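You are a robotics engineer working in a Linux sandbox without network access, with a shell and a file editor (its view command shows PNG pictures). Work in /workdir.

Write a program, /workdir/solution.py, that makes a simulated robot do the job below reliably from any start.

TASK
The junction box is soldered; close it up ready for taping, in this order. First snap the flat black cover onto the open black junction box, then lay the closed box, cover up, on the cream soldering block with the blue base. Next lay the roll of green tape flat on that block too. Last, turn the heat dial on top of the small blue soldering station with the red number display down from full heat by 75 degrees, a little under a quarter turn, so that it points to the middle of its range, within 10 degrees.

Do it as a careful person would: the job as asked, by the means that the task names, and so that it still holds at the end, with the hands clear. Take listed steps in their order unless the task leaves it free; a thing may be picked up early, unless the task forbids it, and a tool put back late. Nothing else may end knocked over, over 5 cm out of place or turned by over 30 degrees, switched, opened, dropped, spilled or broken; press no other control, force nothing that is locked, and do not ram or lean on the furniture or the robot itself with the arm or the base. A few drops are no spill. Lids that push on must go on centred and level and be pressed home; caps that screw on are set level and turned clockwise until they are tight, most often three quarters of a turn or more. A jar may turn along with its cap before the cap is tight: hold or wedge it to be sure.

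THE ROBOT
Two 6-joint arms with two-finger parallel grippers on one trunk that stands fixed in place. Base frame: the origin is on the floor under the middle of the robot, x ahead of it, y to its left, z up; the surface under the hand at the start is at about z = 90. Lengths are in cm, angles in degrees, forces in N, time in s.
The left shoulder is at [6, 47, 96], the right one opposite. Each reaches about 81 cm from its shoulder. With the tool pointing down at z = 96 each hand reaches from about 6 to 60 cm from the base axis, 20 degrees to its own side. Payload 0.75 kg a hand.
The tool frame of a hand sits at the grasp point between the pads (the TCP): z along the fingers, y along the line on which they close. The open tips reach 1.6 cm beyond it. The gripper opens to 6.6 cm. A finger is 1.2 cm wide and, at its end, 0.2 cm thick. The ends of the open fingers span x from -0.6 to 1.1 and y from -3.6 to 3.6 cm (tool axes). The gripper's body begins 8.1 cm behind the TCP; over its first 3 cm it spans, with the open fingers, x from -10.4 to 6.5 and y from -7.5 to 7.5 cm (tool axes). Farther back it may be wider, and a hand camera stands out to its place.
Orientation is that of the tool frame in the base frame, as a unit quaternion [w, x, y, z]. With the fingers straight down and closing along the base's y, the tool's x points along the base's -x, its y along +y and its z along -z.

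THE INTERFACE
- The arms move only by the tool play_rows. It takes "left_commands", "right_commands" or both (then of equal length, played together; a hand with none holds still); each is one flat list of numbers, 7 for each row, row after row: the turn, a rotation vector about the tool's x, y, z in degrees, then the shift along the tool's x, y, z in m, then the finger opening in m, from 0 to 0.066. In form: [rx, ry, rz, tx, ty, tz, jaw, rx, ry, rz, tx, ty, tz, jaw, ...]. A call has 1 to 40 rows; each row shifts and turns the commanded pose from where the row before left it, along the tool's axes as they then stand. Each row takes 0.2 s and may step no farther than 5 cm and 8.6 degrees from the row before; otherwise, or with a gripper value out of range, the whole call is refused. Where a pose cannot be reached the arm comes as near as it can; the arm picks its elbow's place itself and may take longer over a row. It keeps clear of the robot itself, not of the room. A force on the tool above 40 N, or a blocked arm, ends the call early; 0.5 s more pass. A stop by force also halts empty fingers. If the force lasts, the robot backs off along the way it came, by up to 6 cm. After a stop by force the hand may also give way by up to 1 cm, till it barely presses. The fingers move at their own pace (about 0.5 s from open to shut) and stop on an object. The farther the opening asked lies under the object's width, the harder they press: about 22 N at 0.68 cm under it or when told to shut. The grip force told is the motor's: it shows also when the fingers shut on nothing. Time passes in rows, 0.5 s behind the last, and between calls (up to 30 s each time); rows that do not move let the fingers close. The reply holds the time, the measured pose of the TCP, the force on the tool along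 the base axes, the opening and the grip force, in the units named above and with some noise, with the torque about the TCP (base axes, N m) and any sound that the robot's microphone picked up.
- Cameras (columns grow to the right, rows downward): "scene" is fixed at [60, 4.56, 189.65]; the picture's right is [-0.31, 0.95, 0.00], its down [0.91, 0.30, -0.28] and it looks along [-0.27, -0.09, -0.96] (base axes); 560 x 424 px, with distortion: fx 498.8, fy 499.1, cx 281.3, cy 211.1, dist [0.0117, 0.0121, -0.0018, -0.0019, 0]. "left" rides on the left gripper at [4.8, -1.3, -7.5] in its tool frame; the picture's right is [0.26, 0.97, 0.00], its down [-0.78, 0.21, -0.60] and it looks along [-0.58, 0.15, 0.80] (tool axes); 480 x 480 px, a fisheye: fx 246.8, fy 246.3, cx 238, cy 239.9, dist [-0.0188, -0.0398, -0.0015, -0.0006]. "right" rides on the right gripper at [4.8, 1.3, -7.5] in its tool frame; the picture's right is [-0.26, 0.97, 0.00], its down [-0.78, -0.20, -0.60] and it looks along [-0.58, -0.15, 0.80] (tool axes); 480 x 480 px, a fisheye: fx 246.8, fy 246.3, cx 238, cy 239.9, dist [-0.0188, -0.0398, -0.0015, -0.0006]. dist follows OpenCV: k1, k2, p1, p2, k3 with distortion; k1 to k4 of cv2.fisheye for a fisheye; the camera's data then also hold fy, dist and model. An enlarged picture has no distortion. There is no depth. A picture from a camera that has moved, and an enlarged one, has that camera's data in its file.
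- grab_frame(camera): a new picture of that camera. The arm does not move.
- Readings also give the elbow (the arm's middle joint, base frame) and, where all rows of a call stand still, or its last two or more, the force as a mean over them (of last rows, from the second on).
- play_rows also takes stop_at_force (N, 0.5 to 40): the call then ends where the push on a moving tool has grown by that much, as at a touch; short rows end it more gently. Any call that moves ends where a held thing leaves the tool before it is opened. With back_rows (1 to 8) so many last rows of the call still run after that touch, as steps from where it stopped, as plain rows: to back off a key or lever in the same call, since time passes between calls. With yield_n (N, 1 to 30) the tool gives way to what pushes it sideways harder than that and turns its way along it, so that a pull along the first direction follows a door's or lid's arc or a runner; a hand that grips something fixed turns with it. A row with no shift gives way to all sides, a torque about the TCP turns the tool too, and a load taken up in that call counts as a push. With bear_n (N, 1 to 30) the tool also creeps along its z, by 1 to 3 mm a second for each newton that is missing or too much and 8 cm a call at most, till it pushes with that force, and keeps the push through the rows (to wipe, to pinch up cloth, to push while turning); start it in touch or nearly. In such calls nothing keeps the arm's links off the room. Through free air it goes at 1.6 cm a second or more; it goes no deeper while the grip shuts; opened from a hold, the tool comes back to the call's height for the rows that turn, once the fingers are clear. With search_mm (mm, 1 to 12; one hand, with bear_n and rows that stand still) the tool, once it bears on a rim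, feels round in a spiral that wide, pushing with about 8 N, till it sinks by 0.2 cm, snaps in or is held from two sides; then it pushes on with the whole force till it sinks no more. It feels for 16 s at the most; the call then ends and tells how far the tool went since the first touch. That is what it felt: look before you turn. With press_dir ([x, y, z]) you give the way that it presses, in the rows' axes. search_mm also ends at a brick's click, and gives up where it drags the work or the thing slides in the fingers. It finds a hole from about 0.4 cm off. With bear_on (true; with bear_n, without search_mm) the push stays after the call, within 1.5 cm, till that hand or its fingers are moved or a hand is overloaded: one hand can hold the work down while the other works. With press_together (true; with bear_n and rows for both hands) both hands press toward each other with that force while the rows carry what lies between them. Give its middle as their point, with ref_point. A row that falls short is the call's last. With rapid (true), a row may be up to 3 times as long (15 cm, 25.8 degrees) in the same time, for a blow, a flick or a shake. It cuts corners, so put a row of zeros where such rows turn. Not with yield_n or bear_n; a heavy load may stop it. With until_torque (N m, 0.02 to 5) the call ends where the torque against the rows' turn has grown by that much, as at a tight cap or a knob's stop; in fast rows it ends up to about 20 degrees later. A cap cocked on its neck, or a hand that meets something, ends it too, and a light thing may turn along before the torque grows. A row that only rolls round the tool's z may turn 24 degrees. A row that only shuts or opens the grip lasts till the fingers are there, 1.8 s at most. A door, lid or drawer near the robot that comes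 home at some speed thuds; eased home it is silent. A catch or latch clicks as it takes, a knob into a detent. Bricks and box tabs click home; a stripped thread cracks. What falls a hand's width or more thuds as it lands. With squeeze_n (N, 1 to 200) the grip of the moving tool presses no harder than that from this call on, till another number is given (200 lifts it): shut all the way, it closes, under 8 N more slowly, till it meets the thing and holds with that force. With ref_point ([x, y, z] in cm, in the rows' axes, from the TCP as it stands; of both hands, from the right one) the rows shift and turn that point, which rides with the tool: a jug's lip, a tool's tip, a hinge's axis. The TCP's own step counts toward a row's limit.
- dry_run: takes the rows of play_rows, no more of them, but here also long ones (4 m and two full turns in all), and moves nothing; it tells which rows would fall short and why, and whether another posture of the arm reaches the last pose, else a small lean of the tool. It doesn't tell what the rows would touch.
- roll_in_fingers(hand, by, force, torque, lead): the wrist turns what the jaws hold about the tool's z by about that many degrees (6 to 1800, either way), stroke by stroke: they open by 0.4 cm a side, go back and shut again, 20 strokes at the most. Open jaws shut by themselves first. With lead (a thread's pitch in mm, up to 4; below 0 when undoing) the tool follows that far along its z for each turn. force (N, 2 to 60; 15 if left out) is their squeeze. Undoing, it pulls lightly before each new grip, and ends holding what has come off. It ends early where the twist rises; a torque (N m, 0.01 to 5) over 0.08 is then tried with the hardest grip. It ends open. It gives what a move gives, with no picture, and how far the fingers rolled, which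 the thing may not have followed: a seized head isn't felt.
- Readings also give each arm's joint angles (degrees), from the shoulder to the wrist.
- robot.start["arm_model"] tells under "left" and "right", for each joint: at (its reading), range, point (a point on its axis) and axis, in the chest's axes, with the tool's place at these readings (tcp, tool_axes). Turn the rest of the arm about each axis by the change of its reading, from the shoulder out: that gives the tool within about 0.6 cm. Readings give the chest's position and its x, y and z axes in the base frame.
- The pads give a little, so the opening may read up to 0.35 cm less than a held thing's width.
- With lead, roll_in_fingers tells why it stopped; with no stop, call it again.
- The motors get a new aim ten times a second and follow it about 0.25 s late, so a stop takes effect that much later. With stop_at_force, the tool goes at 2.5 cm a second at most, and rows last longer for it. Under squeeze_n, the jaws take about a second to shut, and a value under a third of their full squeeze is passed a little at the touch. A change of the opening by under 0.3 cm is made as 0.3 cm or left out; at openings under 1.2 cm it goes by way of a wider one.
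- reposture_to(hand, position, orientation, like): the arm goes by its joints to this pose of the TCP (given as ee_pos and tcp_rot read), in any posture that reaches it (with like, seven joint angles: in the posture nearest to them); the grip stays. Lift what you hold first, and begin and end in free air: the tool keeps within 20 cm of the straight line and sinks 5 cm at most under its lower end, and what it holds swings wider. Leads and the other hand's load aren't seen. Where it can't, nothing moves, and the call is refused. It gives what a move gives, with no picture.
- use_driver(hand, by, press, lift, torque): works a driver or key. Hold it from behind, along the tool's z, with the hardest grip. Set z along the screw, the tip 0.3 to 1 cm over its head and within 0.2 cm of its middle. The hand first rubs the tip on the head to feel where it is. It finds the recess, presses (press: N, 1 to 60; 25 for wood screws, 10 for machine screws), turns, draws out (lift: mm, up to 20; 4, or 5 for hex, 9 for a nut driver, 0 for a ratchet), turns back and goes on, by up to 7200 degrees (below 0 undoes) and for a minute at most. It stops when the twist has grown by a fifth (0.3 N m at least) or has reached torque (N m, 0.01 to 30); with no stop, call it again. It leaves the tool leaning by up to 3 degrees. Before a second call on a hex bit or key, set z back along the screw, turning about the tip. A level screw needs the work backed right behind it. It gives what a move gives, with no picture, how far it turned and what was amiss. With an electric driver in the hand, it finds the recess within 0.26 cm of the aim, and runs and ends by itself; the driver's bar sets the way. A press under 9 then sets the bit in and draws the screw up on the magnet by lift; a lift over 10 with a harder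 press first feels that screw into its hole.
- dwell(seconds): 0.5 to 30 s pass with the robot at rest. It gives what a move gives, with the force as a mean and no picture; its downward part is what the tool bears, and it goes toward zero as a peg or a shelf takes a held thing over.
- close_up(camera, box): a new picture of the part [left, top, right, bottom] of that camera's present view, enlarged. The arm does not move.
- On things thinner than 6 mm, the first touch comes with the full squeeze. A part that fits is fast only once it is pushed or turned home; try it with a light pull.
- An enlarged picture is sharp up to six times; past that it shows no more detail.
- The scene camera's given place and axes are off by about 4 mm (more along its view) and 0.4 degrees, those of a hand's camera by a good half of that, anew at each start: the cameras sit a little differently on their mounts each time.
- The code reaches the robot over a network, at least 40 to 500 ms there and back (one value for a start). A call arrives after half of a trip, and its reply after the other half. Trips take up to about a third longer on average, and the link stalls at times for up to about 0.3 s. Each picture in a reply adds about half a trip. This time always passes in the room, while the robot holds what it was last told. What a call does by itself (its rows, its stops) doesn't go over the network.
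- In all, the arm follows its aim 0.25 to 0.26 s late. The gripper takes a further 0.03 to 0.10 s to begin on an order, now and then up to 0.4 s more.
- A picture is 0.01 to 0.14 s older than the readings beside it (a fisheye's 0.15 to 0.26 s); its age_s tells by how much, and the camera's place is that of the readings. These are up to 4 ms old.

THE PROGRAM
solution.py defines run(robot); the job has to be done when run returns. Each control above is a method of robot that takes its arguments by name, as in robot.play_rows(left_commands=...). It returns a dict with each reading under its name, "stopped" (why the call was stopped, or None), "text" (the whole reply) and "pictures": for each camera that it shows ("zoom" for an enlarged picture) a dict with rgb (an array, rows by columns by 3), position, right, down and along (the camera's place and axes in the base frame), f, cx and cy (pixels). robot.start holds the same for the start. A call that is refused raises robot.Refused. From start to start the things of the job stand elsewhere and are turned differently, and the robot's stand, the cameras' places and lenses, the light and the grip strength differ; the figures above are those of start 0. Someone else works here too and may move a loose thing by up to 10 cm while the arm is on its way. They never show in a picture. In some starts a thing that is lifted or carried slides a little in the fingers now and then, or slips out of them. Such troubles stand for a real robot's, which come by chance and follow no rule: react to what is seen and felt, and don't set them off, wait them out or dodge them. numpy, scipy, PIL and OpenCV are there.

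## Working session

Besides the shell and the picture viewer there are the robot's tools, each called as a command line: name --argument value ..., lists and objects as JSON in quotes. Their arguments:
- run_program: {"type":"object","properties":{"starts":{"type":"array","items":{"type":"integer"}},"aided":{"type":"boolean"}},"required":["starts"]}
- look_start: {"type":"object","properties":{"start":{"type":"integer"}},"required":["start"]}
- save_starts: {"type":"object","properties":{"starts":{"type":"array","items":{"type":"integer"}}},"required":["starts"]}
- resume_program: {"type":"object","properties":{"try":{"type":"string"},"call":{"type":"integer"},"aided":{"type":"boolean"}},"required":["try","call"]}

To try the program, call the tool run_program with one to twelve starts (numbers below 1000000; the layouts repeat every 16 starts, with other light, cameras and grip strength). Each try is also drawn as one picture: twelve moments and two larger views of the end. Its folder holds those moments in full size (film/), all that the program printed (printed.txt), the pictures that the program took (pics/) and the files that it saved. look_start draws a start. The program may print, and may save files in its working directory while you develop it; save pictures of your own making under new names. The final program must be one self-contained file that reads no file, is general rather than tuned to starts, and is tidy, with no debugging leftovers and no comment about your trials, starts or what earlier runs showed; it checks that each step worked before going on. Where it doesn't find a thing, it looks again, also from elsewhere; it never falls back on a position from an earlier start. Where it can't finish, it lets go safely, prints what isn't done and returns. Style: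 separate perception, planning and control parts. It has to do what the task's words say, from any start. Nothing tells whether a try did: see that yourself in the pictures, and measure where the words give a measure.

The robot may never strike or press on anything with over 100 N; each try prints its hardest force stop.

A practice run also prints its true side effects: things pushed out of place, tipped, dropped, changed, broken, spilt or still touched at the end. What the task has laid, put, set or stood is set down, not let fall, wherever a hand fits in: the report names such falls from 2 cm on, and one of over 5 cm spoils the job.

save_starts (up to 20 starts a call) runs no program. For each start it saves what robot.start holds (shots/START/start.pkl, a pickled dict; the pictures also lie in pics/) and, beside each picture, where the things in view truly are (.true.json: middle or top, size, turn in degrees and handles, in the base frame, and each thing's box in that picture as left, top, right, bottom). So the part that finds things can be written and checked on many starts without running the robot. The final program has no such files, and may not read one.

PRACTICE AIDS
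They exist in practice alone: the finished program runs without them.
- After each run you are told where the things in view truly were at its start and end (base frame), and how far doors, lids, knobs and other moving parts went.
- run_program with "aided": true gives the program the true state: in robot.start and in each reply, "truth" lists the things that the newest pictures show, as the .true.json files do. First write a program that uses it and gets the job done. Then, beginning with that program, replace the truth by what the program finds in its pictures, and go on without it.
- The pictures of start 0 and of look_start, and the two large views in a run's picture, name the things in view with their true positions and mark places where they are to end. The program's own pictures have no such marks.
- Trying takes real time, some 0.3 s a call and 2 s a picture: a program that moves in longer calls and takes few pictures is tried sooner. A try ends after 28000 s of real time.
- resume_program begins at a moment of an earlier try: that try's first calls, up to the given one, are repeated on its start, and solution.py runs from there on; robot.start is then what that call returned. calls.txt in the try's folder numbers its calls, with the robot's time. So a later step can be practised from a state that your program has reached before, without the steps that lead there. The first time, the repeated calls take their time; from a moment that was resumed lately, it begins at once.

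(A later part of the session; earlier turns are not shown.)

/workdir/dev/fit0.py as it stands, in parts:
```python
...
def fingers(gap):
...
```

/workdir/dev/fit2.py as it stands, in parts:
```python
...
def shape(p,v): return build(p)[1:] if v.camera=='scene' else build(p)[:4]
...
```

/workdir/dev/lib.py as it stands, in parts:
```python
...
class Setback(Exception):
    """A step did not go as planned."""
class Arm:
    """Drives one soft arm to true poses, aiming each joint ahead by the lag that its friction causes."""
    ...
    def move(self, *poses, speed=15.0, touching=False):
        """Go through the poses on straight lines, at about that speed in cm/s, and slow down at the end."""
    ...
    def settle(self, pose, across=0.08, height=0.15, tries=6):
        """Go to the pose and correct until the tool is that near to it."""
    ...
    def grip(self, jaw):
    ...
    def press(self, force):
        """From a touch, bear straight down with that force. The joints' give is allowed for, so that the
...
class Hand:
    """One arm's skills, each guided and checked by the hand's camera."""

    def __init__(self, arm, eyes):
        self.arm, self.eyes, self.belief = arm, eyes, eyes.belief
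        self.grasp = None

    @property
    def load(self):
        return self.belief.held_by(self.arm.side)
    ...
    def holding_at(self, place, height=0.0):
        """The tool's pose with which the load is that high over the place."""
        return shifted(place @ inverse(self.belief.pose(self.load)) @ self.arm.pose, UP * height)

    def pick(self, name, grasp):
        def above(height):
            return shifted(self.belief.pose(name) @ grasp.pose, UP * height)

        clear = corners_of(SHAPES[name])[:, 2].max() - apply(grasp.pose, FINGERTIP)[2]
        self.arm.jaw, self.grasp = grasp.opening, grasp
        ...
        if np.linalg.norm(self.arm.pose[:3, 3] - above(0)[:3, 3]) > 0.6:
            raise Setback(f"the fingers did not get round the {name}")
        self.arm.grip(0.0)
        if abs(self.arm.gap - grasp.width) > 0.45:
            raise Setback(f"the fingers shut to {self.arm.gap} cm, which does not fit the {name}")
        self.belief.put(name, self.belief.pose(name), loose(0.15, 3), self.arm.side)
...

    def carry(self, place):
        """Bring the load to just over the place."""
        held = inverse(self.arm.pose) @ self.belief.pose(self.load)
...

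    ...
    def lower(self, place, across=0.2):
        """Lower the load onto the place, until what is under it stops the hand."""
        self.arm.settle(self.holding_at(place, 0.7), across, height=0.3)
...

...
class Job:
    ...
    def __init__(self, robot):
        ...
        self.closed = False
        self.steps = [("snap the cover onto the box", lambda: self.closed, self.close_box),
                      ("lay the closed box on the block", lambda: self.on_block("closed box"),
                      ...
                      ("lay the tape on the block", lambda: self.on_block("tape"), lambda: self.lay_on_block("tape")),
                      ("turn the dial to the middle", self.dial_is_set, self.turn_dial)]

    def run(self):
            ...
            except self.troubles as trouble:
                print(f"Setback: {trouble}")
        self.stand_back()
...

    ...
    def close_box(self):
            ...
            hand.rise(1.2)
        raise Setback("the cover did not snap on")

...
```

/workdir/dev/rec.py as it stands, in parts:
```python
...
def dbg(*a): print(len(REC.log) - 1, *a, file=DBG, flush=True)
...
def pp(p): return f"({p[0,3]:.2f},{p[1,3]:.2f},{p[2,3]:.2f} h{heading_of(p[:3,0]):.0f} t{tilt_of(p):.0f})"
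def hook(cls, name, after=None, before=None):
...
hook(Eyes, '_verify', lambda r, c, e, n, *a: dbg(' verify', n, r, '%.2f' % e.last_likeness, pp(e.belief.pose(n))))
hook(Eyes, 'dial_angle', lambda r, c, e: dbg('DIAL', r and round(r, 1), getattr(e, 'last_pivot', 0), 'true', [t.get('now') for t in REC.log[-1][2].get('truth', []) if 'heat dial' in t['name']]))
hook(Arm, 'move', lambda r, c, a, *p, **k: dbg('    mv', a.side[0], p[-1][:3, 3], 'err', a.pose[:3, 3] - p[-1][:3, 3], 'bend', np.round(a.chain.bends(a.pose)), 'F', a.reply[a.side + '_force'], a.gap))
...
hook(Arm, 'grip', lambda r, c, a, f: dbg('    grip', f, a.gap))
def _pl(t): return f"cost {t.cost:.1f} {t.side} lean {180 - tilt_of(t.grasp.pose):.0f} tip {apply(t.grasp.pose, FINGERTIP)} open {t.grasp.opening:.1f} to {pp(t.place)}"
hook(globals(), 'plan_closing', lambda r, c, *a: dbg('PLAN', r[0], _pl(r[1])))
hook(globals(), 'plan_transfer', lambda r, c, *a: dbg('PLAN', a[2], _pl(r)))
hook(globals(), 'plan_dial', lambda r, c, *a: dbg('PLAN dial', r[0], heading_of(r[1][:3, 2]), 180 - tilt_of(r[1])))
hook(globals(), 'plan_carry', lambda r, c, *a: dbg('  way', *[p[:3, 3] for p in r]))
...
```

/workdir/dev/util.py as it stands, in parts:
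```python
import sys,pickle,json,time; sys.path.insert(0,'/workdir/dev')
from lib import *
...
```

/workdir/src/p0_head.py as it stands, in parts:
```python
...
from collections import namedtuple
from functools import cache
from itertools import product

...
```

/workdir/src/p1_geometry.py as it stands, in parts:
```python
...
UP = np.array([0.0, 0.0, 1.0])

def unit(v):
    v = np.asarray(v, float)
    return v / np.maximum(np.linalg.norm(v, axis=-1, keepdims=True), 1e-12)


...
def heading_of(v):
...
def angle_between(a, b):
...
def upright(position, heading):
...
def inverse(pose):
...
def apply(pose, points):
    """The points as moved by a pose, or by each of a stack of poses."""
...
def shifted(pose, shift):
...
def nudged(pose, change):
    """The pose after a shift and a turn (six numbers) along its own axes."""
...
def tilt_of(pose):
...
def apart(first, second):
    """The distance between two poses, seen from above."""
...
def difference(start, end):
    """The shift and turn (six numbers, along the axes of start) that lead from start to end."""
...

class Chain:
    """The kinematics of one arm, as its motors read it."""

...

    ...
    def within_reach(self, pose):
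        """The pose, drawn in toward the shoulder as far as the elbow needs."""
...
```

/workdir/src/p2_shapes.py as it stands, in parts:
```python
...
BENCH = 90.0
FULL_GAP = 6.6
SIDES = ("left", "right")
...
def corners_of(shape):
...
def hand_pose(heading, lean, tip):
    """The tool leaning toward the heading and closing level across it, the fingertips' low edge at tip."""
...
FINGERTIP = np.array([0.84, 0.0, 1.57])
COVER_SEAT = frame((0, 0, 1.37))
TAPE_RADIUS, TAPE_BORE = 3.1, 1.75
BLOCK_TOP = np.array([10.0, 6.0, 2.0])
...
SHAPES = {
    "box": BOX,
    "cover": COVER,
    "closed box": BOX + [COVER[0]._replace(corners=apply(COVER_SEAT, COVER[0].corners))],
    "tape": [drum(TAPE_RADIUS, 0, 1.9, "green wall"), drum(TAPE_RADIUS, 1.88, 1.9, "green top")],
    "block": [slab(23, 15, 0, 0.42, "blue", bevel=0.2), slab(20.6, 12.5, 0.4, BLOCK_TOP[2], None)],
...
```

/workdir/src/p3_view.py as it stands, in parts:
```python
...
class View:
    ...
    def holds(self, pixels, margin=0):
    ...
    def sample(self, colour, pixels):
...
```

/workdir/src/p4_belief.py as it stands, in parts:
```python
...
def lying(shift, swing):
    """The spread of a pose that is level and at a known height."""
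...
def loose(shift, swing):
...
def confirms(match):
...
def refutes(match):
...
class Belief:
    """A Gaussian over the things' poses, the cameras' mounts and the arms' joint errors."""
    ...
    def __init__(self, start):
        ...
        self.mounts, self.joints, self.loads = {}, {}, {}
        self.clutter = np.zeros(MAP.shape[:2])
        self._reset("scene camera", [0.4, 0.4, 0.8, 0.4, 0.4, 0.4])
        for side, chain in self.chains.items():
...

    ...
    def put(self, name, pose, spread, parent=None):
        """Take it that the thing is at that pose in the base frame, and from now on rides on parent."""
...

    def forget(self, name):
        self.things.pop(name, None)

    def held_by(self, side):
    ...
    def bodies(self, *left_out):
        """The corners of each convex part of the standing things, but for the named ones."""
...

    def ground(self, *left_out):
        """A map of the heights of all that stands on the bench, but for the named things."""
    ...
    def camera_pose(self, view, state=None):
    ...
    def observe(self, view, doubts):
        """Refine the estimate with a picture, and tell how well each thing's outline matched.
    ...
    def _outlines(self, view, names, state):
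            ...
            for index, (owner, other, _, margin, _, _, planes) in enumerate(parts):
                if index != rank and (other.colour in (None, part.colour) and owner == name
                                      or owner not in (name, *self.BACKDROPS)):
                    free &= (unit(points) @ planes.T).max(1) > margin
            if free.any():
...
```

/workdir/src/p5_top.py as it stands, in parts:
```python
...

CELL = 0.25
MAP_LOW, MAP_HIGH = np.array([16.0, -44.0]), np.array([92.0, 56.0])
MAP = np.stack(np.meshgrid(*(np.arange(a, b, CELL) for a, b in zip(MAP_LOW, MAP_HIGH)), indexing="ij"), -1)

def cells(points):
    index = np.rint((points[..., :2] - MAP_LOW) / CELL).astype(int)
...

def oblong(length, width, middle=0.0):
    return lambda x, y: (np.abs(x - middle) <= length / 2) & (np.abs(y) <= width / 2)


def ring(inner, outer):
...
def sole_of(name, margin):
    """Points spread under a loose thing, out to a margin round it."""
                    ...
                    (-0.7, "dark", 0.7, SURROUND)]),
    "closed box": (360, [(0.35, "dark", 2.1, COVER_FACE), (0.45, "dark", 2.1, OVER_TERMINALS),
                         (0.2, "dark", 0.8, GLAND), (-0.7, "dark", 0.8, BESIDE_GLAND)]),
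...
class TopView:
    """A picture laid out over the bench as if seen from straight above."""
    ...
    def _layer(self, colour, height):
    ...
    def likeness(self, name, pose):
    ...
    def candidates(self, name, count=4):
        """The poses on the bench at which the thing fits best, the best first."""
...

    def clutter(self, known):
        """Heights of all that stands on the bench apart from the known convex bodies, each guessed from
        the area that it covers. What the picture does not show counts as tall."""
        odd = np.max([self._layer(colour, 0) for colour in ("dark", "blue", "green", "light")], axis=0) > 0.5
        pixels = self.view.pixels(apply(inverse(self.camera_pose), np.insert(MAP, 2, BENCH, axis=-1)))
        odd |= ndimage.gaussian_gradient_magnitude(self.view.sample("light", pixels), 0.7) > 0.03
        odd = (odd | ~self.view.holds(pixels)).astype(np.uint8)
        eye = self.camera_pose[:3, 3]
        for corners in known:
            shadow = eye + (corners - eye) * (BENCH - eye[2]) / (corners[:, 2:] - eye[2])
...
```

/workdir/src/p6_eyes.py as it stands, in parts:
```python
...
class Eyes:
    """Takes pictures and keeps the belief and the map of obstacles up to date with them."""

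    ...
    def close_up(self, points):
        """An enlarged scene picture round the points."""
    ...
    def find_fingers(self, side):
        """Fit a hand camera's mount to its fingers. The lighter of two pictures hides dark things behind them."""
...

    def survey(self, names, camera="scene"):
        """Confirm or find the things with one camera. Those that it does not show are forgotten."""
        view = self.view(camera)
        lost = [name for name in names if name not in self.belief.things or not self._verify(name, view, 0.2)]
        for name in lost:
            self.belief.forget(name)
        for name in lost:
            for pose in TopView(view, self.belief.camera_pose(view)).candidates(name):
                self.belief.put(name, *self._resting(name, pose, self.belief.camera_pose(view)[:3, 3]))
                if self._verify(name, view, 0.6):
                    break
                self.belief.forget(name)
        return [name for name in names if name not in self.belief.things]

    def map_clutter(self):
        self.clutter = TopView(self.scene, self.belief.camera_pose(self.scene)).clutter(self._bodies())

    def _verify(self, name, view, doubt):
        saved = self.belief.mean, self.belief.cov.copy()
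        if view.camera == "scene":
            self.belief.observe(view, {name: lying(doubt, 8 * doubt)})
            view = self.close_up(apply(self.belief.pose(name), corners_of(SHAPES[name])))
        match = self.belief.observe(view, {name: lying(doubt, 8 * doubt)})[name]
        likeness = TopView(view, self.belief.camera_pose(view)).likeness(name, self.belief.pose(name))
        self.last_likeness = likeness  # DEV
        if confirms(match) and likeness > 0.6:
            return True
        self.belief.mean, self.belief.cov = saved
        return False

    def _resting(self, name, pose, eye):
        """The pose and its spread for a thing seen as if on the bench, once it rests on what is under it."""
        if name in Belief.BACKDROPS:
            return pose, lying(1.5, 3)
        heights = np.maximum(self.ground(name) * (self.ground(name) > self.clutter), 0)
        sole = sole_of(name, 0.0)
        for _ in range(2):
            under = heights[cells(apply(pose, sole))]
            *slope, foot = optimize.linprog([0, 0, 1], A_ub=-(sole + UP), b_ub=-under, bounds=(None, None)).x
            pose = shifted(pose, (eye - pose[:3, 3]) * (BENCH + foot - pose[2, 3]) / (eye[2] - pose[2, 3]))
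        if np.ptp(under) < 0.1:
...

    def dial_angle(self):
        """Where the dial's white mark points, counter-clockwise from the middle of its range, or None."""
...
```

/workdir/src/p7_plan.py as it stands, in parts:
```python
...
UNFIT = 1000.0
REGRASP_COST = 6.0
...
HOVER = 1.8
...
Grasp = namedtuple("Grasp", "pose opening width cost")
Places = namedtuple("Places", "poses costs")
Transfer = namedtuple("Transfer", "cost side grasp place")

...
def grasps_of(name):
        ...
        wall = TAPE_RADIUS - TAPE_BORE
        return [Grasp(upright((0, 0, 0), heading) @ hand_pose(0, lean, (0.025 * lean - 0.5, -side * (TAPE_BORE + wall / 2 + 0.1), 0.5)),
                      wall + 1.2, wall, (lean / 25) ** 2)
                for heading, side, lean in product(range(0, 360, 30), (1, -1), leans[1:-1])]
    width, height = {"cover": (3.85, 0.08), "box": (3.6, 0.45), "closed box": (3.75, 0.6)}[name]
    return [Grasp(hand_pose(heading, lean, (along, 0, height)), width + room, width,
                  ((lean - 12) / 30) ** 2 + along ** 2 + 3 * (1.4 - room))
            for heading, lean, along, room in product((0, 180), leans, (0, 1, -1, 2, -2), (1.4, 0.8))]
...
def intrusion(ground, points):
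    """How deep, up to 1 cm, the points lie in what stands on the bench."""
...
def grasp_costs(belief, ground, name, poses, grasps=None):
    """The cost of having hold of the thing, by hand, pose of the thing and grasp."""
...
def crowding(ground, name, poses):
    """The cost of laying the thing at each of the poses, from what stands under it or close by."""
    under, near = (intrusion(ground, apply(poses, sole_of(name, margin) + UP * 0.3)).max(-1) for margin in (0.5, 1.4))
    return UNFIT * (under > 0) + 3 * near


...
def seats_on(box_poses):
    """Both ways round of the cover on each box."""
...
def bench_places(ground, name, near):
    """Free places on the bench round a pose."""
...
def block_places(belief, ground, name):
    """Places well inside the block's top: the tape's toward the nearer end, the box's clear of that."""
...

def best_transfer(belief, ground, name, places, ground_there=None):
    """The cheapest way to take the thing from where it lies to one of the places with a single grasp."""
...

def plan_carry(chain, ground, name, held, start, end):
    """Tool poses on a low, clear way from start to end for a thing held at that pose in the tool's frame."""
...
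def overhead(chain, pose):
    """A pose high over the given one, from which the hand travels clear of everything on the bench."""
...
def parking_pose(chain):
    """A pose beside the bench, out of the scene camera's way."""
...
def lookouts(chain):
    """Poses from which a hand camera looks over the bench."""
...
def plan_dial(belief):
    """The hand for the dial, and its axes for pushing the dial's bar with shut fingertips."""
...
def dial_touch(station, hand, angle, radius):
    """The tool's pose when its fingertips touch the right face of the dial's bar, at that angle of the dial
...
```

```bash
cd /workdir; cat > dev/ed.py <<'E'
def sub(f,*pairs):
    f='/workdir/'+f; s=open(f).read()
    for a,b in pairs:
        assert s.count(a)==1,(f,a,s.count(a))
        s=s.replace(a,b)
    open(f,'w').write(s)
def cut(f,a,b,new=''):
    f='/workdir/'+f; s=open(f).read(); i=s.index(a); j=s.index(b,i) if b else len(s); open(f,'w').write(s[:i]+new+s[j:]); return s[i:j]
E
python3 - <<'E'
import sys; sys.path.insert(0,'dev')
from ed import *
sub('src/p4_belief.py',('''                if index != rank and (other.colour in (None, part.colour) and owner == name
                                      or owner not in (name, *self.BACKDROPS)):
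''','''                over = other.colour == part.colour or (index > rank and other.colour in (None, *view.contrast))
                if index != rank and (over if owner == name else owner not in self.BACKDROPS):
'''))
m=cut('src/p5_top.py','CELL = 0.25','def oblong')
open('src/p1_geometry.py','w').write(open('src_bak1/p1_geometry.py').read().replace('class Chain:',m[m.index('def cells'):]+'class Chain:').replace('''1.0])


def unit''','''1.0])

# The cells of a map of the bench.
'''+m[:m.index('def cells')]+'def unit'))
sub('src/p5_top.py',('''=====

def oblong''','''=====


def oblong'''),
('''    def clutter(self, known):''','''    def not_bench(self):
        """The cells that the picture does not show as bare bench."""
        return np.max([self._layer(colour, 0) for colour in ("dark", "blue", "green", "light")], axis=0) > 0.5

    def clutter(self, known):'''),
('''        odd = np.max([self._layer(colour, 0) for colour in ("dark", "blue", "green", "light")], axis=0) > 0.5
        pixels = self.view.pixels(apply(inverse(self.camera_pose), np.insert(MAP, 2, BENCH, axis=-1)))
        odd |= ndimage.gaussian_gradient_magnitude(self.view.sample("light", pixels), 0.7) > 0.03
        odd = (odd | ~self.view.holds(pixels)).astype(np.uint8)
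        eye = self.camera_pose[:3, 3]
''','''        odd, eye = self.not_bench().astype(np.uint8), self.camera_pose[:3, 3]
'''),
('''        return np.max([self._layer(colour, 0) for colour in ("dark", "blue", "green", "light")], axis=0) > 0.5
''','''        pixels = self.view.pixels(apply(inverse(self.camera_pose), np.insert(MAP, 2, BENCH, axis=-1)))
        tinted = np.max([self._layer(colour, 0) for colour in ("dark", "blue", "green", "light")], axis=0) > 0.5
        edged = ndimage.gaussian_gradient_magnitude(self.view.sample("light", pixels), 0.7) > 0.03
        return tinted | edged | ~self.view.holds(pixels)
'''))
sub('src/p6_eyes.py',('''        self.clutter = np.zeros(MAP.shape[:2])
''',''),('keeps the belief and the map of obstacles up to date','keeps the belief up to date'))
cut('src/p6_eyes.py','    def ground(self','    def dial_angle','''    def survey(self, names, camera="scene"):
        """Confirm or find the things with one camera. Return those that are missing."""
        belief, view = self.belief, self.view(camera)
        if camera in SIDES:
            belief.observe(view, {})
        verdicts = {name: self._verify(name, view, 0.2) if name in belief.things else "gone" for name in names}
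        hidden = {name: belief.pose(name) for name in names if verdicts[name] == "unclear"}
        lost = [name for name in names if verdicts[name] != "there"]
        belief.forget(*lost)
        for name in lost:
            if not self._find(name, view) and name in hidden:
                belief.put(name, hidden[name], lying(0.3, 4))
        return [name for name in names if name not in belief.things]

    def map_clutter(self):
        self.belief.clutter = self._from_above(self.scene).clutter(self.belief.bodies())

    def unsure_ground(self, side):
        """The cells that a hand's camera does not show as bare bench."""
        return self._from_above(self.view(side)).not_bench()

    def _from_above(self, view):
        return TopView(view, self.belief.camera_pose(view))

    def _find(self, name, view):
        for pose in self._from_above(view).candidates(name):
            self.belief.put(name, *self._resting(name, pose, self.belief.camera_pose(view)[:3, 3]))
            if self._verify(name, view, 0.2) == "there":
                return True
            self.belief.forget(name)
        return False

    def _verify(self, name, view, doubt):
        saved = self.belief.mean, self.belief.cov.copy()
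        if view.camera == "scene":
            view = self.close_up(apply(self.belief.pose(name), corners_of(SHAPES[name])))
        match = self.belief.observe(view, {name: lying(doubt, 8 * doubt)})[name]
        self.last_likeness = self._from_above(view).likeness(name, self.belief.pose(name))  # DEV
        if confirms(match) and self._from_above(view).likeness(name, self.belief.pose(name)) > 0.6:
            return "there"
        self.belief.mean, self.belief.cov = saved
        return "gone" if refutes(match) else "unclear"

    def _resting(self, name, pose, eye):
        """The pose and its spread for a thing seen as if on the bench, once it rests on what is under it."""
        if name in Belief.BACKDROPS:
            return pose, lying(1.5, 3)
        heights = self.belief.ground(name)
        heights[heights <= self.belief.clutter] = 0
        sole = sole_of(name, -0.4)
        for _ in range(2):
            under = heights[cells(apply(pose, sole))]
            *slope, foot = optimize.linprog([0, 0, 1], A_ub=-(sole + UP), b_ub=-under, bounds=(None, None)).x
            pose = shifted(pose, (eye - pose[:3, 3]) * (BENCH + foot - pose[2, 3]) / (eye[2] - pose[2, 3]))
        if np.ptp(under) < 0.1:
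            return pose, lying(1.5, 3)
        return nudged(pose, np.r_[0, 0, 0, np.degrees(np.arctan([slope[1], -slope[0], 0]))]), loose(0.5, 6)

''')
sub('src/p4_belief.py',('''    def forget(self, name):
        self.things.pop(name, None)
''','''    def forget(self, *names):
        self.things = {name: thing for name, thing in self.things.items() if name not in names}
'''))
sub('src/p7_plan.py',
('''        return [Grasp(upright((0, 0, 0), heading) @ hand_pose(0, lean, (0.025 * lean - 0.5, -side * (TAPE_BORE + wall / 2 + 0.1), 0.5)),
                      wall + 1.2, wall, (lean / 25) ** 2)
                for heading, side, lean in product(range(0, 360, 30), (1, -1), leans[1:-1])]
    width, height = {"cover": (3.85, 0.08), "box": (3.6, 0.45), "closed box": (3.75, 0.6)}[name]
    return [Grasp(hand_pose(heading, lean, (along, 0, height)), width + room, width,
''','''        radius = TAPE_BORE + wall / 2 + 0.1
        return [Grasp(upright((0, 0, 0), heading) @ hand_pose(0, lean, (0.025 * lean - 0.5, aside, 0.5)),
                      wall + 1.2, wall, (lean / 25) ** 2)
                for heading, aside, lean in product(range(0, 360, 30), (radius, -radius), leans[1:-1])]
    width, height = {"cover": (3.85, 0.08), "box": (3.6, 0.4), "closed box": (3.75, 0.5)}[name]
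    return [Grasp(hand_pose(heading, lean, (along, 0, height + 0.004 * lean)), width + room, width,
'''),
('''    under, near = (intrusion(ground, apply(poses, sole_of(name, margin) + UP * 0.3)).max(-1) for margin in (0.5, 1.4))
    return UNFIT * (under > 0) + 3 * near
''','''    under, *near = (intrusion(ground, apply(poses, sole_of(name, margin) + UP * 0.3)).max(-1)
                    for margin in (0.5, 1.2, 1.9))
    return UNFIT * (under > 0) + 1.5 * sum(near)
'''))
cut('src/p7_plan.py','def best_transfer','def plan_carry','''class Planner:
    """Chooses the hand, the grasp and the place for each transfer, and shuns grasps that have failed."""

    def __init__(self, belief):
        self.belief, self.failed = belief, []

    def shun(self, transfer):
        self.failed.append((transfer.side, self.belief.pose(transfer.name) @ transfer.grasp.pose))

    def closing(self):
        """The next transfer: the cover onto the box, or first the box to a better spot."""
        belief = self.belief
        box, cover, bare = belief.pose("box"), belief.pose("cover"), belief.ground("box", "cover")
        stops = bench_places(belief.ground("box"), "box", box)
        covering = (grasp_costs(belief, bare, "cover", cover[None])
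                    + grasp_costs(belief, bare, "cover", seats_on(stops.poses).poses)).min((0, 2))
        onward = self._onward_costs(bare, "closed box", np.concatenate([box[None], stops.poses]),
                                    block_places(belief, bare, "closed box"))
        cramped = 3 * np.maximum(9 - apart(stops.poses, cover), 0)
        costs = stops.costs + REGRASP_COST + covering.reshape(-1, 2).min(1) + onward[1:] + cramped
        direct, aside = self._best("cover", seats_on(box), bare), self._best("box", Places(stops.poses, costs))
        later = min(onward[0], onward.min() + 2 * REGRASP_COST)
        return direct if direct.cost + later <= aside.cost or cover[2, 3] > BENCH + 0.3 else aside

    def to_block(self, name):
        """The next transfer of the thing: onto the block, or first to a better spot on the bench."""
        ground = self.belief.ground(name)
        places = block_places(self.belief, ground, name)
        direct = self._best(name, places)
        if direct.cost < 2 * REGRASP_COST:
            return direct
        stops = bench_places(ground, name, self.belief.pose(name))
        costs = stops.costs + REGRASP_COST + self._onward_costs(ground, name, stops.poses, places)
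        return min(direct, self._best(name, Places(stops.poses, costs)), key=lambda transfer: transfer.cost)

    def place_for(self, side, grasp, places, ground):
        """The best of the places for what the hand holds, as it holds it now."""
        name = self.belief.held_by(side)
        grasp = grasp._replace(pose=inverse(self.belief.pose(name)) @ self.belief.pose(side))
        costs = grasp_costs(self.belief, ground, name, places.poses, [grasp])[SIDES.index(side), :, 0]
        return places.poses[np.argmin(costs + places.costs)]

    def _best(self, name, places, ground_there=None):
        """The cheapest way to take the thing from where it lies to one of the places with a single grasp."""
        pose, ground, grasps = self.belief.pose(name), self.belief.ground(name), grasps_of(name)
        costs = (grasp_costs(self.belief, ground, name, pose[None]) + places.costs[:, None]
                 + grasp_costs(self.belief, ground if ground_there is None else ground_there, name, places.poses))
        for side, failed in self.failed:
            distances = np.array([difference(failed, pose @ grasp.pose) / loose(2, 20) for grasp in grasps])
            costs[SIDES.index(side)] += 2 * np.exp(-np.square(distances).sum(1))
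        side, place, grasp = np.unravel_index(np.argmin(costs), costs.shape)
        return Transfer(costs.min(), name, SIDES[side], grasps[grasp], places.poses[place])

    def _onward_costs(self, ground, name, poses, places):
        """For each pose, the cost of taking the thing from there to the best of the places."""
        ending = (grasp_costs(self.belief, ground, name, places.poses) + places.costs[:, None]).min(1, keepdims=True)
        return (grasp_costs(self.belief, ground, name, poses) + ending).min((0, 2))


''')
sub('src/p7_plan.py',('"cost side grasp place"','"cost name side grasp place"'))
E
cat > src/p9_job.py <<'E'
class Hand:
    """One arm's skills, each guided and checked by the hand's camera."""

    def __init__(self, arm, eyes):
        self.arm, self.eyes, self.belief = arm, eyes, eyes.belief
        self.grasp, self.camera_fitted = None, False

    @property
    def load(self):
        return self.belief.held_by(self.arm.side)

    def expect(self, *names, watching=None):
        """Take a picture. It has to show the things about where they are thought to be, and must not show
        that the watched one has gone."""
        view = self.eyes.view(self.arm.side)
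        for shift, swing in ((0.04, 0.6), (0.25, 4), (0.7, 12)):
            doubts = {name: loose(shift, swing) if name == self.load else lying(min(shift, 0.25), min(swing, 4))
                      for name in names}
            matches = self.belief.observe(view, doubts)
            amiss = [name for name in names if not confirms(matches[name])]
            if not amiss:
                break
        if amiss or (watching and refutes(matches[watching])):
            raise Setback(f"the {(amiss or [watching])[0]} is not where it was")

    def travel(self, pose):
        chain = self.arm.chain
        self.arm.move(overhead(chain, self.arm.pose), overhead(chain, pose), chain.within_reach(pose), speed=20)

    def rise(self, height):
        self.arm.move(self.arm.chain.within_reach(shifted(self.arm.pose, UP * height)), speed=6)

    def park(self):
        pose = parking_pose(self.arm.chain)
        if np.linalg.norm(self.arm.pose[:3, 3] - pose[:3, 3]) > 5:
            self.rise(3)
            self.arm.jaw = FULL_GAP
            self.travel(pose)
        if not self.camera_fitted:
            self.eyes.find_fingers(self.arm.side)
            self.camera_fitted = True

    def holding_at(self, place, height=0.0):
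        """The tool's pose with which the load is that high over the place."""
        return shifted(place @ inverse(self.belief.pose(self.load)) @ self.arm.pose, UP * height)

    def reach_round(self, name, grasp, watching):
        """Bring the open fingers round the thing."""
        def above(height):
            return shifted(self.belief.pose(name) @ grasp.pose, UP * height)

        clear = corners_of(SHAPES[name])[:, 2].max() - apply(grasp.pose, FINGERTIP)[2]
        self.arm.jaw = grasp.opening
        self.travel(above(8))
        self.expect(name, watching=watching)
        self.arm.move(self.arm.chain.within_reach(above(3)), speed=6)
        self.expect(name, watching=watching)
        self.arm.settle(above(clear + 0.6), across=0.12, height=0.4)
        self.arm.move(above(0.1), speed=3)
        self.expect(name, watching=watching)
        self.arm.settle(above(0), across=0.15, height=min(0.3 * clear, 0.25), tries=3)
        if np.linalg.norm(self.arm.pose[:3, 3] - above(0)[:3, 3]) > 0.6:
            raise Setback(f"the fingers did not get round the {name}")

    def take(self, name, grasp):
        self.grasp = grasp
        self.arm.grip(0.0)
        if abs(self.arm.gap - grasp.width) > 0.45:
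            raise Setback(f"the fingers shut to {self.arm.gap} cm, which does not fit the {name}")
        self.belief.put(name, self.belief.pose(name), loose(0.15, 3), self.arm.side)
        self.arm.move(shifted(self.arm.pose, UP * HOVER), speed=4)
        self.expect(name)

    def carry(self, place):
        """Bring the load to just over the place."""
        held = inverse(self.arm.pose) @ self.belief.pose(self.load)
        self.arm.move(*plan_carry(self.arm.chain, self.belief.ground(), self.load, held, self.arm.pose,
                                  self.holding_at(place, HOVER)), speed=9)

    def lower(self, place, across=0.2):
        """Lower the load onto the place, until what is under it stops the hand."""
        self.arm.settle(self.holding_at(place, 0.7), across, height=0.3)
        for depth in (0.2, 0.5, 0.8, 1.1):
            self.arm.move(self.holding_at(place, -depth), speed=2, touching=True)
            height = self.belief.pose(self.load)[2, 3] - place[2, 3]
            if height + depth > (0.12 if height < 0.25 else 0.7):
                return
        raise Setback(f"there is nothing under the {self.load}")

    def press_home(self, seat):
        """Line the cover up with its seat on the box and press it on. Return whether it snapped."""
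        self.expect("cover", "box")
        self.arm.settle(self.holding_at(self.belief.pose("box") @ seat, 0.9), across=0.15, height=0.3)
        self.expect("cover", "box")
        self.lower(self.belief.pose("box") @ seat, across=0.07)
        for force in (12, 18, 24, 30):
            if "snap" not in self.arm.sounds:
                self.arm.press(force)
        self.arm.press(0)
        return "snap" in self.arm.sounds

    def check_grip(self):
        """Forget a load that has left the fingers."""
        self.arm.grip(0.0)
        if self.arm.gap < self.grasp.width / 2:
            self.belief.forget(self.load)

    def let_go(self):
        if self.load:
            pose = self.belief.pose(self.load)
            foot = BENCH + (BLOCK_TOP[2] if pose[2, 3] > BENCH + 1.5 else 0)
            self.belief.put(self.load, upright((*pose[:2, 3], foot), heading_of(pose[:3, 0])), lying(0.3, 4))
        self.arm.grip(min(max(self.grasp.opening, self.arm.gap + 0.6), FULL_GAP))
        self.grasp = None

    def push_dial(self, posture, angle):
        """Push the dial's bar round with shut fingertips, reading the dial after each step, to the middle."""
        def touch(aim, height=0.0):
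            return shifted(dial_touch(self.belief.pose("station"), posture, aim, radius), UP * height)

        radius = 1.6 if angle < 0 else -1.4
        aim = angle - np.degrees(0.7 / radius)
        self.travel(shifted(touch(aim, 6), -8 * unit(touch(aim)[:3, 2] * (1, 1, 0))))
        self.expect("station")
        self.arm.jaw = 0.0
        self.arm.move(touch(aim, 3), speed=6)
        self.expect("station")
        self.arm.settle(touch(aim, 1.6), across=0.2, height=0.4)
        self.arm.settle(touch(aim), across=0.2, height=0.25)
        while angle is not None and -angle * np.sign(radius) > 2 and (aim - angle) * np.sign(radius) < 40:
            aim += np.sign(radius) * np.clip(0.8 * abs(angle), 3, 25)
            self.arm.move(touch(aim), speed=2, touching=True)
            angle = self.eyes.dial_angle()
        self.arm.move(touch(aim - np.degrees(0.4 / radius), 0.3), speed=3, touching=True)
        self.rise(2.5)


# ======================================================================================
# The job
# ======================================================================================

Step = namedtuple("Step", "title needs is_done advance")


class Job:
    ROUNDS = 10
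    DIAL_TOLERANCE = 5.0

    def __init__(self, robot):
        self.belief = Belief(robot.start)
        self.eyes, self.planner = Eyes(robot, self.belief), Planner(self.belief)
        self.hands = {side: Hand(Arm(robot, self.belief, side), self.eyes) for side in SIDES}
        self.troubles = (Setback, robot.Refused)
        self.closed = False
        self.steps = [
            Step("snap the cover onto the box", ("block", "box", "cover"), lambda: self.closed, self.close_box),
            *(Step(f"lay the {name} on the block", ("block", name), partial(self.lies_on_block, name),
                   partial(self.lay_on_block, name)) for name in ("closed box", "tape")),
            Step("turn the dial to the middle", ("station",), self.dial_is_set, self.turn_dial)]

    def run(self):
        """Work at the first step that is not seen to be done, until none is left. Return those left."""
        left = self.steps
        for round_number in range(self.ROUNDS + 3):
            try:
                self.stand_back()
                self.survey()
                left = list(dropwhile(lambda step: not self.missing(step) and step.is_done(), self.steps))
                if not left or round_number >= self.ROUNDS:
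                    break
                if self.missing(left[0]):
                    self.search(self.missing(left[0]))
                else:
                    left[0].advance()
            except self.troubles as trouble:
                print(f"Setback: {trouble}")
        return left

    def missing(self, step):
        return [name for name in step.needs if name not in self.belief.things]

    def stand_back(self):
        for hand in self.hands.values():
            if hand.load:
                self.note_snap(hand)
                hand.check_grip()
            if hand.load:
                self.lay_aside(hand)
            if hand.grasp:
                hand.let_go()
            hand.park()

    def survey(self):
        self.eyes.survey(["block", "station"])
        if self.closed and "closed box" not in self.belief.things:
            self.closed = "box" in self.eyes.survey(["box"])
        self.eyes.survey(["tape"] + (["closed box"] if self.closed else ["box", "cover"]))
        self.eyes.map_clutter()

    def search(self, names):
        """Look over the bench with the hands' cameras."""
        for side, hand in self.hands.items():
            for pose in lookouts(hand.arm.chain):
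                hand.travel(pose)
                names = self.eyes.survey(names, side)
                if not names:
                    return
            hand.park()
        raise Setback(f"the {names[0]} is not to be seen")

    def lies_on_block(self, name):
        pose = inverse(self.belief.pose("block")) @ self.belief.pose(name)
        return ((np.abs(apply(pose, sole_of(name, 0.0))[:, :2]) < BLOCK_TOP[:2] + 0.2).all()
                and abs(pose[2, 3] - BLOCK_TOP[2]) < 0.6 and tilt_of(pose) < 8)

    def dial_is_set(self):
        angle = self.eyes.dial_angle()
        return angle is not None and abs(angle) <= self.DIAL_TOLERANCE

    def pick(self, transfer, watching=None):
        hand = self.hands[transfer.side]
        self.planner.shun(transfer)
        hand.reach_round(transfer.name, transfer.grasp, watching)
        hand.take(transfer.name, transfer.grasp)
        return hand

    def shift(self, transfer):
        hand = self.pick(transfer)
        hand.carry(transfer.place)
        hand.expect(transfer.name, watching="block" if transfer.place[2, 3] > BENCH + 1 else None)
        hand.lower(transfer.place)
        hand.let_go()

    def lay_aside(self, hand):
        """Bring the load down on a spot that the hand's camera shows to be free."""
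        ground = self.belief.ground()
        unsure = np.maximum(ground, self.eyes.unsure_ground(hand.arm.side))
        places = bench_places(ground, hand.load, self.belief.pose(hand.load))
        covered = intrusion(unsure, apply(places.poses, sole_of(hand.load, 1.2))).sum(1)
        place = self.planner.place_for(hand.arm.side, hand.grasp, Places(places.poses, places.costs + covered), ground)
        hand.rise(max(BENCH + 3.2 - self.belief.pose(hand.load)[2, 3], 0.5))
        hand.carry(place)
        hand.lower(place)

    def note_snap(self, hand):
        """A cover that has snapped on is from then on part of the closed box."""
        if hand.load == "cover" and "snap" in hand.arm.sounds:
            cover, box = self.belief.pose("cover"), self.belief.pose("box")
            half_turns = round(angle_between(cover[:3, 0], box[:3, 0]) / 180)
            self.belief.put("closed box", cover @ inverse(COVER_SEAT) @ upright((0, 0, 0), 180 * half_turns),
                            loose(0.15, 3), hand.arm.side)
            self.belief.forget("box", "cover")
            self.closed = True

    def close_box(self):
        transfer = self.planner.closing()
        if transfer.name == "box":
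            self.shift(transfer)
            return
        seat = inverse(self.belief.pose("box")) @ transfer.place
        self.hands[transfer.side].arm.sounds = ""
        hand = self.pick(transfer, watching="box")
        hand.carry(self.belief.pose("box") @ seat)
        for _ in range(3):
            if hand.press_home(seat):
                self.note_snap(hand)
                hand.let_go()
                return
            hand.rise(1.2)
        raise Setback("the cover did not snap on")

    def lay_on_block(self, name):
        self.shift(self.planner.to_block(name))

    def turn_dial(self):
        angle = self.eyes.dial_angle()
        if angle is None:
            raise Setback("the dial's mark is not to be seen")
        side, posture = plan_dial(self.belief)
        self.hands[side].push_dial(posture, angle)


def run(robot):
    for step in Job(robot).run():
        print(f"Not done: {step.title}.")
E
python3 - <<'E'
import sys; sys.path.insert(0,'/workdir/dev')
from ed import *
sub('src/p0_head.py',('import cache','import cache, partial'),('import product','import dropwhile, product'))
sub('dev/rec.py',("hook(globals(), 'plan_closing', lambda r, c, *a: dbg('PLAN', r[0], _pl(r[1])))","hook(Planner, 'closing', lambda r, c, *a: dbg('PLAN', r.name, _pl(r)))"),
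("hook(globals(), 'plan_transfer', lambda r, c, *a: dbg('PLAN', a[2], _pl(r)))","hook(Planner, 'to_block', lambda r, c, *a: dbg('PLAN', r.name, _pl(r)))\nhook(Planner, 'place_for', lambda r, c, *a: dbg('PLAN aside', pp(r)))"),
("tip {apply(t.grasp.pose, FINGERTIP)} open","x {apply(t.grasp.pose, FINGERTIP)[0]:.0f} open"),
("r[0], heading_of(r[1][:3, 2]), 180 - tilt_of(r[1])","r[0], round(heading_of(r[1][:3, 2])), round(180 - tilt_of(r[1]))"),
("getattr(e, 'last_pivot', 0), ",""))
E
cat > dev/s.sh <<'E'
#!/bin/bash
for r in "$@"; do echo "== $r"; grep -E "PLAN|SETBACK|!!|gone|unclear|Error|NOTE" $r/debug.txt | sed -e 's/  */ /g' -e 's/array//g' | cut -c1-130; echo dial $(grep DIAL $r/debug.txt | awk '{print $3}'); done
E
dev/build.sh dev/rec.py; python3 -c "import solution"
```

```text
(no output)
```

run_program --starts '[0,2,4,5]' --aided true

```text
start 0: the program ran to its end; ended at 519 s after 247 calls; force stops 0; side effects: none; picture: runs/018_start0/film.png
truly, at the start (base frame, cm): middle junction box middle [39.9, 0.6, 90.8], turned -167.0 degrees; soldering block top [57.5, 14.7, 92.0], turned -91.0 degrees; insulating tape middle [43.8, 25.3, 90.9], turned 168.0 degrees; soldering heat dial middle [68.0, -15.0, 98.5], turned to 75.0 degrees (shut -75.0, open 75.0); flux dish middle [32.0, 20.0, 91.4], turned -90.0 degrees; middle junction box lid middle [32.0, 4.0, 90.3], turned -90.0 degrees; soldering iron middle [48.8, -8.3, 95.0], turned -90.0 degrees; soldering iron cord middle [40.1, -17.2, 90.8]; soldering iron stand middle [50.8, -8.5, 93.6], turned -90.0 degrees; soldering block middle [57.5, 14.7, 91.0], turned -91.0 degrees; soldering tip cleaner middle [54.5, -1.5, 92.1], turned -90.0 degrees; test button middle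 [60.5, 37.5, 105.6], slid to -0.0 (shut 0.0, open 0.5); grey bench drawer middle [40.2, 15.0, 73.9], slid to 0.0 (shut 0.0, open 36.0)
truly, at the end (base frame, cm): middle junction box middle [40.0, 0.5, 90.8], turned -167.0 degrees; soldering block top [57.5, 14.7, 92.0], turned -91.0 degrees; insulating tape middle [43.8, 25.3, 90.9], turned 168.0 degrees; soldering heat dial middle [68.0, -15.0, 98.5], turned to 75.0 degrees (shut -75.0, open 75.0); flux dish middle [32.0, 20.0, 91.4], turned -90.0 degrees; soldering iron cord middle [40.1, -17.2, 90.8]; test button middle [60.5, 37.5, 105.6], slid to -0.0 (shut 0.0, open 0.5); cell tester power switch middle [60.5, 43.5, 105.7], turned to 8.0 degrees (shut 8.0, open -8.0)
truly, parts that move: soldering heat dial turns from -75 (shut) to 75 (open) degrees: 75 at the start, 75 to 75 on the way, 75 at the end; test button slides from 0 (shut) to 5 (open) mm: -0 at the start, -0 to -0 on the way, -0 at the end; grey bench drawer slides from 0 (shut) to 360 (open) mm: 0 at the start, 0 to 0 on the way, 0 at the end; cell tester power switch turns from 8 (shut) to -8 (open) degrees: 8 at the start, 8 to 8 on the way, 8 at the end; cell tester drawer slides from 0 (shut) to 165 (open) mm: 0 at the start, 0 to 0 on the way, 0 at the end; start button slides from 0 (shut) to 5 (open) mm: -0 at the start, -0 to -0 on the way, -0 at the end; roller dial turns from -60 (shut) to 60 (open) degrees: 0 at the start, 0 to 0 on the way, 0 at the end; main switch turns from -90 (shut) to 0 (open) degrees: 0 at the start, 0 to 0 on the way, 0 at the end
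Setback: the box is not to be seen
Setback: the box is not to be seen
Setback: the box is not to be seen
Setback: the box is not to be seen
Setback: the box is not to be seen
Setback: the box is not to be seen
Setback: the box is not to be seen
Setback: the box is not to be seen
Setback: the box is not to be seen
Not done: snap the cover onto the box.
Not done: lay the closed box on the block.
Not done: lay the tape on the block.
Not done: turn the dial to the middle.

start 2: the program ran to its end; ended at 479 s after 250 calls; force stops 0; side effects: none; picture: runs/018_start2/film.png
truly, at the start (base frame, cm): middle junction box middle [39.6, -1.2, 90.8], turned 13.0 degrees; soldering block top [57.3, 11.4, 92.0], turned 79.0 degrees; insulating tape middle [41.0, 11.8, 90.9], turned -81.0 degrees; soldering heat dial middle [68.0, -20.0, 98.5], turned to 75.0 degrees (shut -75.0, open 75.0); flux dish middle [32.0, 15.0, 91.4], turned -90.0 degrees; soldering iron middle [48.7, -13.3, 95.0], turned -90.0 degrees; soldering iron cord middle [40.1, -22.2, 90.8]; middle junction box lid middle [32.0, -1.0, 90.3], turned -90.0 degrees; soldering iron stand middle [50.7, -13.5, 93.6], turned -90.0 degrees; soldering tip cleaner middle [54.5, -6.5, 92.1], turned -90.0 degrees; soldering block middle [57.3, 11.4, 91.0], turned 79.0 degrees; test button middle [60.5, 32.5, 105.6], slid to -0.0 (shut 0.0, open 0.5); cell tester power switch middle [60.5, 38.5, 105.7], turned to 8.0 degrees (shut 8.0, open -8.0); grey bench drawer middle [40.2, 10.0, 73.9], slid to 0.0 (shut 0.0, open 36.0); cell tester drawer middle [60.2, 42.5, 93.1], slid to 0.0 (shut 0.0, open 16.5); soldering station middle [71.5, -20.0, 95.1], turned -90.0 degrees
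truly, at the end (base frame, cm): middle junction box middle [39.9, -1.3, 90.8], turned 12.0 degrees; soldering block top [57.3, 11.4, 92.0], turned 79.0 degrees; insulating tape middle [41.0, 11.8, 90.9], turned -81.0 degrees; soldering heat dial middle [68.0, -20.0, 98.5], turned to 75.0 degrees (shut -75.0, open 75.0); soldering iron cord middle [40.1, -22.2, 90.8]; flux dish middle [32.0, 15.0, 91.4], turned -90.0 degrees; cell tester power switch middle [60.5, 38.5, 105.7], turned to 8.0 degrees (shut 8.0, open -8.0); test button middle [60.5, 32.5, 105.6], slid to -0.0 (shut 0.0, open 0.5); soldering iron middle [48.7, -13.3, 95.0], turned -90.0 degrees
truly, parts that move: soldering heat dial turns from -75 (shut) to 75 (open) degrees: 75 at the start, 75 to 75 on the way, 75 at the end; test button slides from 0 (shut) to 5 (open) mm: -0 at the start, -0 to -0 on the way, -0 at the end; cell tester power switch turns from 8 (shut) to -8 (open) degrees: 8 at the start, 8 to 8 on the way, 8 at the end; grey bench drawer slides from 0 (shut) to 360 (open) mm: 0 at the start, 0 to 0 on the way, 0 at the end; cell tester drawer slides from 0 (shut) to 165 (open) mm: 0 at the start, 0 to 0 on the way, 0 at the end; stop button slides from 0 (shut) to 5 (open) mm: -0 at the start, -0 to -0 on the way, -0 at the end; start button slides from 0 (shut) to 5 (open) mm: -0 at the start, -0 to -0 on the way, -0 at the end; emergency stop button slides from 0 (shut) to 8 (open) mm: 0 at the start, 0 to 0 on the way, 0 at the end
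Setback: the box is not where it was
Setback: the box is not to be seen
Setback: the box is not to be seen
Setback: the box is not to be seen
Setback: the box is not to be seen
Setback: the box is not to be seen
Setback: the box is not to be seen
Setback: the box is not to be seen
Setback: the box is not to be seen
Not done: snap the cover onto the box.
Not done: lay the closed box on the block.
Not done: lay the tape on the block.
Not done: turn the dial to the middle.

start 4: the program ran to its end; ended at 572 s after 231 calls; force stops 0; side effects: none; picture: runs/018_start4/film.png
truly, at the start (base frame, cm): middle junction box middle [38.4, -2.8, 90.8], turned -59.0 degrees; soldering block top [57.6, 8.3, 92.0], turned -171.0 degrees; insulating tape middle [39.8, 8.6, 90.9], turned 88.0 degrees; soldering heat dial middle [68.0, -25.0, 98.5], turned to 75.0 degrees (shut -75.0, open 75.0); flux dish middle [32.0, 10.0, 91.4], turned -90.0 degrees; middle junction box lid middle [32.0, -6.0, 90.3], turned -90.0 degrees; soldering iron middle [48.8, -18.3, 95.0], turned -90.0 degrees; soldering iron cord middle [40.1, -27.2, 90.8]; soldering iron stand middle [50.8, -18.5, 93.6], turned -90.0 degrees; soldering tip cleaner middle [54.5, -11.5, 92.1], turned -90.0 degrees; soldering block middle [57.6, 8.3, 91.0], turned -171.0 degrees; grey bench drawer middle [40.2, 5.0, 73.9], slid to 0.0 (shut 0.0, open 36.0); test button middle [60.5, 27.5, 105.6], slid to -0.0 (shut 0.0, open 0.5); cell tester power switch middle [60.5, 33.5, 105.7], turned to 8.0 degrees (shut 8.0, open -8.0)
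truly, at the end (base frame, cm): middle junction box middle [44.3, -9.3, 90.8], turned -59.0 degrees; soldering block top [57.6, 8.3, 92.0], turned -171.0 degrees; insulating tape middle [39.8, 8.6, 90.9], turned 88.0 degrees; soldering heat dial middle [68.0, -25.0, 98.5], turned to 75.0 degrees (shut -75.0, open 75.0); soldering iron cord middle [40.1, -27.2, 90.8]; soldering iron middle [48.8, -18.3, 95.0], turned -90.0 degrees; flux dish middle [32.0, 10.0, 91.4], turned -90.0 degrees; cell tester power switch middle [60.5, 33.5, 105.7], turned to 8.0 degrees (shut 8.0, open -8.0); test button middle [60.5, 27.5, 105.6], slid to -0.0 (shut 0.0, open 0.5); soldering iron stand middle [50.8, -18.5, 93.6], turned -90.0 degrees
truly, parts that move: soldering heat dial turns from -75 (shut) to 75 (open) degrees: 75 at the start, 75 to 75 on the way, 75 at the end; grey bench drawer slides from 0 (shut) to 360 (open) mm: 0 at the start, 0 to 0 on the way, 0 at the end; test button slides from 0 (shut) to 5 (open) mm: -0 at the start, -0 to -0 on the way, -0 at the end; cell tester power switch turns from 8 (shut) to -8 (open) degrees: 8 at the start, 8 to 8 on the way, 8 at the end; cell tester drawer slides from 0 (shut) to 165 (open) mm: 0 at the start, 0 to 0 on the way, 0 at the end; stop button slides from 0 (shut) to 5 (open) mm: -0 at the start, -0 to -0 on the way, -0 at the end; start button slides from 0 (shut) to 5 (open) mm: -0 at the start, -0 to -0 on the way, -0 at the end; belt dial turns from -40 (shut) to 40 (open) degrees: 40 at the start, 40 to 40 on the way, 40 at the end
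Setback: the box is not where it was
Setback: the box is not to be seen
Setback: the box is not to be seen
Setback: the box is not to be seen
Setback: the box is not to be seen
Setback: the box is not to be seen
Setback: the box is not to be seen
Setback: the box is not to be seen
Setback: the box is not to be seen
Not done: snap the cover onto the box.
Not done: lay the closed box on the block.
Not done: lay the tape on the block.
Not done: turn the dial to the middle.

start 5: the program ran to its end; ended at 449 s after 239 calls; force stops 0; side effects: none; picture: runs/018_start5/film.png
truly, at the start (base frame, cm): middle junction box middle [43.6, 2.9, 90.8], turned -67.0 degrees; soldering block top [59.0, 14.0, 92.0], turned -92.0 degrees; insulating tape middle [45.5, 12.8, 90.9], turned 96.0 degrees; soldering heat dial middle [73.0, -15.0, 98.5], turned to 75.0 degrees (shut -75.0, open 75.0); flux dish middle [37.0, 20.0, 91.4], turned -90.0 degrees; middle junction box lid middle [37.0, 4.0, 90.3], turned -90.0 degrees; soldering iron cord middle [45.1, -17.2, 90.8]; soldering iron middle [53.7, -8.3, 95.0], turned -90.0 degrees; soldering block middle [59.0, 14.0, 91.0], turned -92.0 degrees; soldering iron stand middle [55.7, -8.5, 93.6], turned -90.0 degrees; soldering tip cleaner middle [59.5, -1.5, 92.1], turned -90.0 degrees; grey bench drawer middle [45.2, 15.0, 73.9], slid to 0.0 (shut 0.0, open 36.0); test button middle [65.5, 37.5, 105.6], slid to -0.0 (shut 0.0, open 0.5); cell tester power switch middle [65.5, 43.5, 105.7], turned to 8.0 degrees (shut 8.0, open -8.0)
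truly, at the end (base frame, cm): middle junction box middle [43.5, 2.8, 90.8], turned -67.0 degrees; soldering block top [59.0, 14.0, 92.0], turned -92.0 degrees; insulating tape middle [45.5, 12.8, 90.9], turned 96.0 degrees; soldering heat dial middle [73.0, -15.0, 98.5], turned to 75.0 degrees (shut -75.0, open 75.0); flux dish middle [37.0, 20.0, 91.4], turned -90.0 degrees; soldering iron cord middle [45.1, -17.2, 90.8]
truly, parts that move: soldering heat dial turns from -75 (shut) to 75 (open) degrees: 75 at the start, 75 to 75 on the way, 75 at the end; grey bench drawer slides from 0 (shut) to 360 (open) mm: 0 at the start, 0 to 0 on the way, 0 at the end; test button slides from 0 (shut) to 5 (open) mm: -0 at the start, -0 to -0 on the way, -0 at the end; cell tester power switch turns from 8 (shut) to -8 (open) degrees: 8 at the start, 8 to 8 on the way, 8 at the end; cell tester drawer slides from 0 (shut) to 165 (open) mm: 0 at the start, 0 to 0 on the way, 0 at the end; stop button slides from 0 (shut) to 5 (open) mm: -0 at the start, -0 to -0 on the way, -0 at the end; start button slides from 0 (shut) to 5 (open) mm: -0 at the start, -0 to -0 on the way, -0 at the end; roller dial turns from -60 (shut) to 60 (open) degrees: 0 at the start, 0 to 0 on the way, 0 at the end
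Setback: the box is not to be seen
Setback: the box is not to be seen
Setback: the box is not to be seen
Setback: the box is not to be seen
Setback: the box is not to be seen
Setback: the box is not to be seen
Setback: the box is not to be seen
Setback: the box is not to be seen
Setback: the box is not to be seen
Not done: snap the cover onto the box.
Not done: lay the closed box on the block.
Not done: lay the tape on the block.
Not done: turn the dial to the middle.
```

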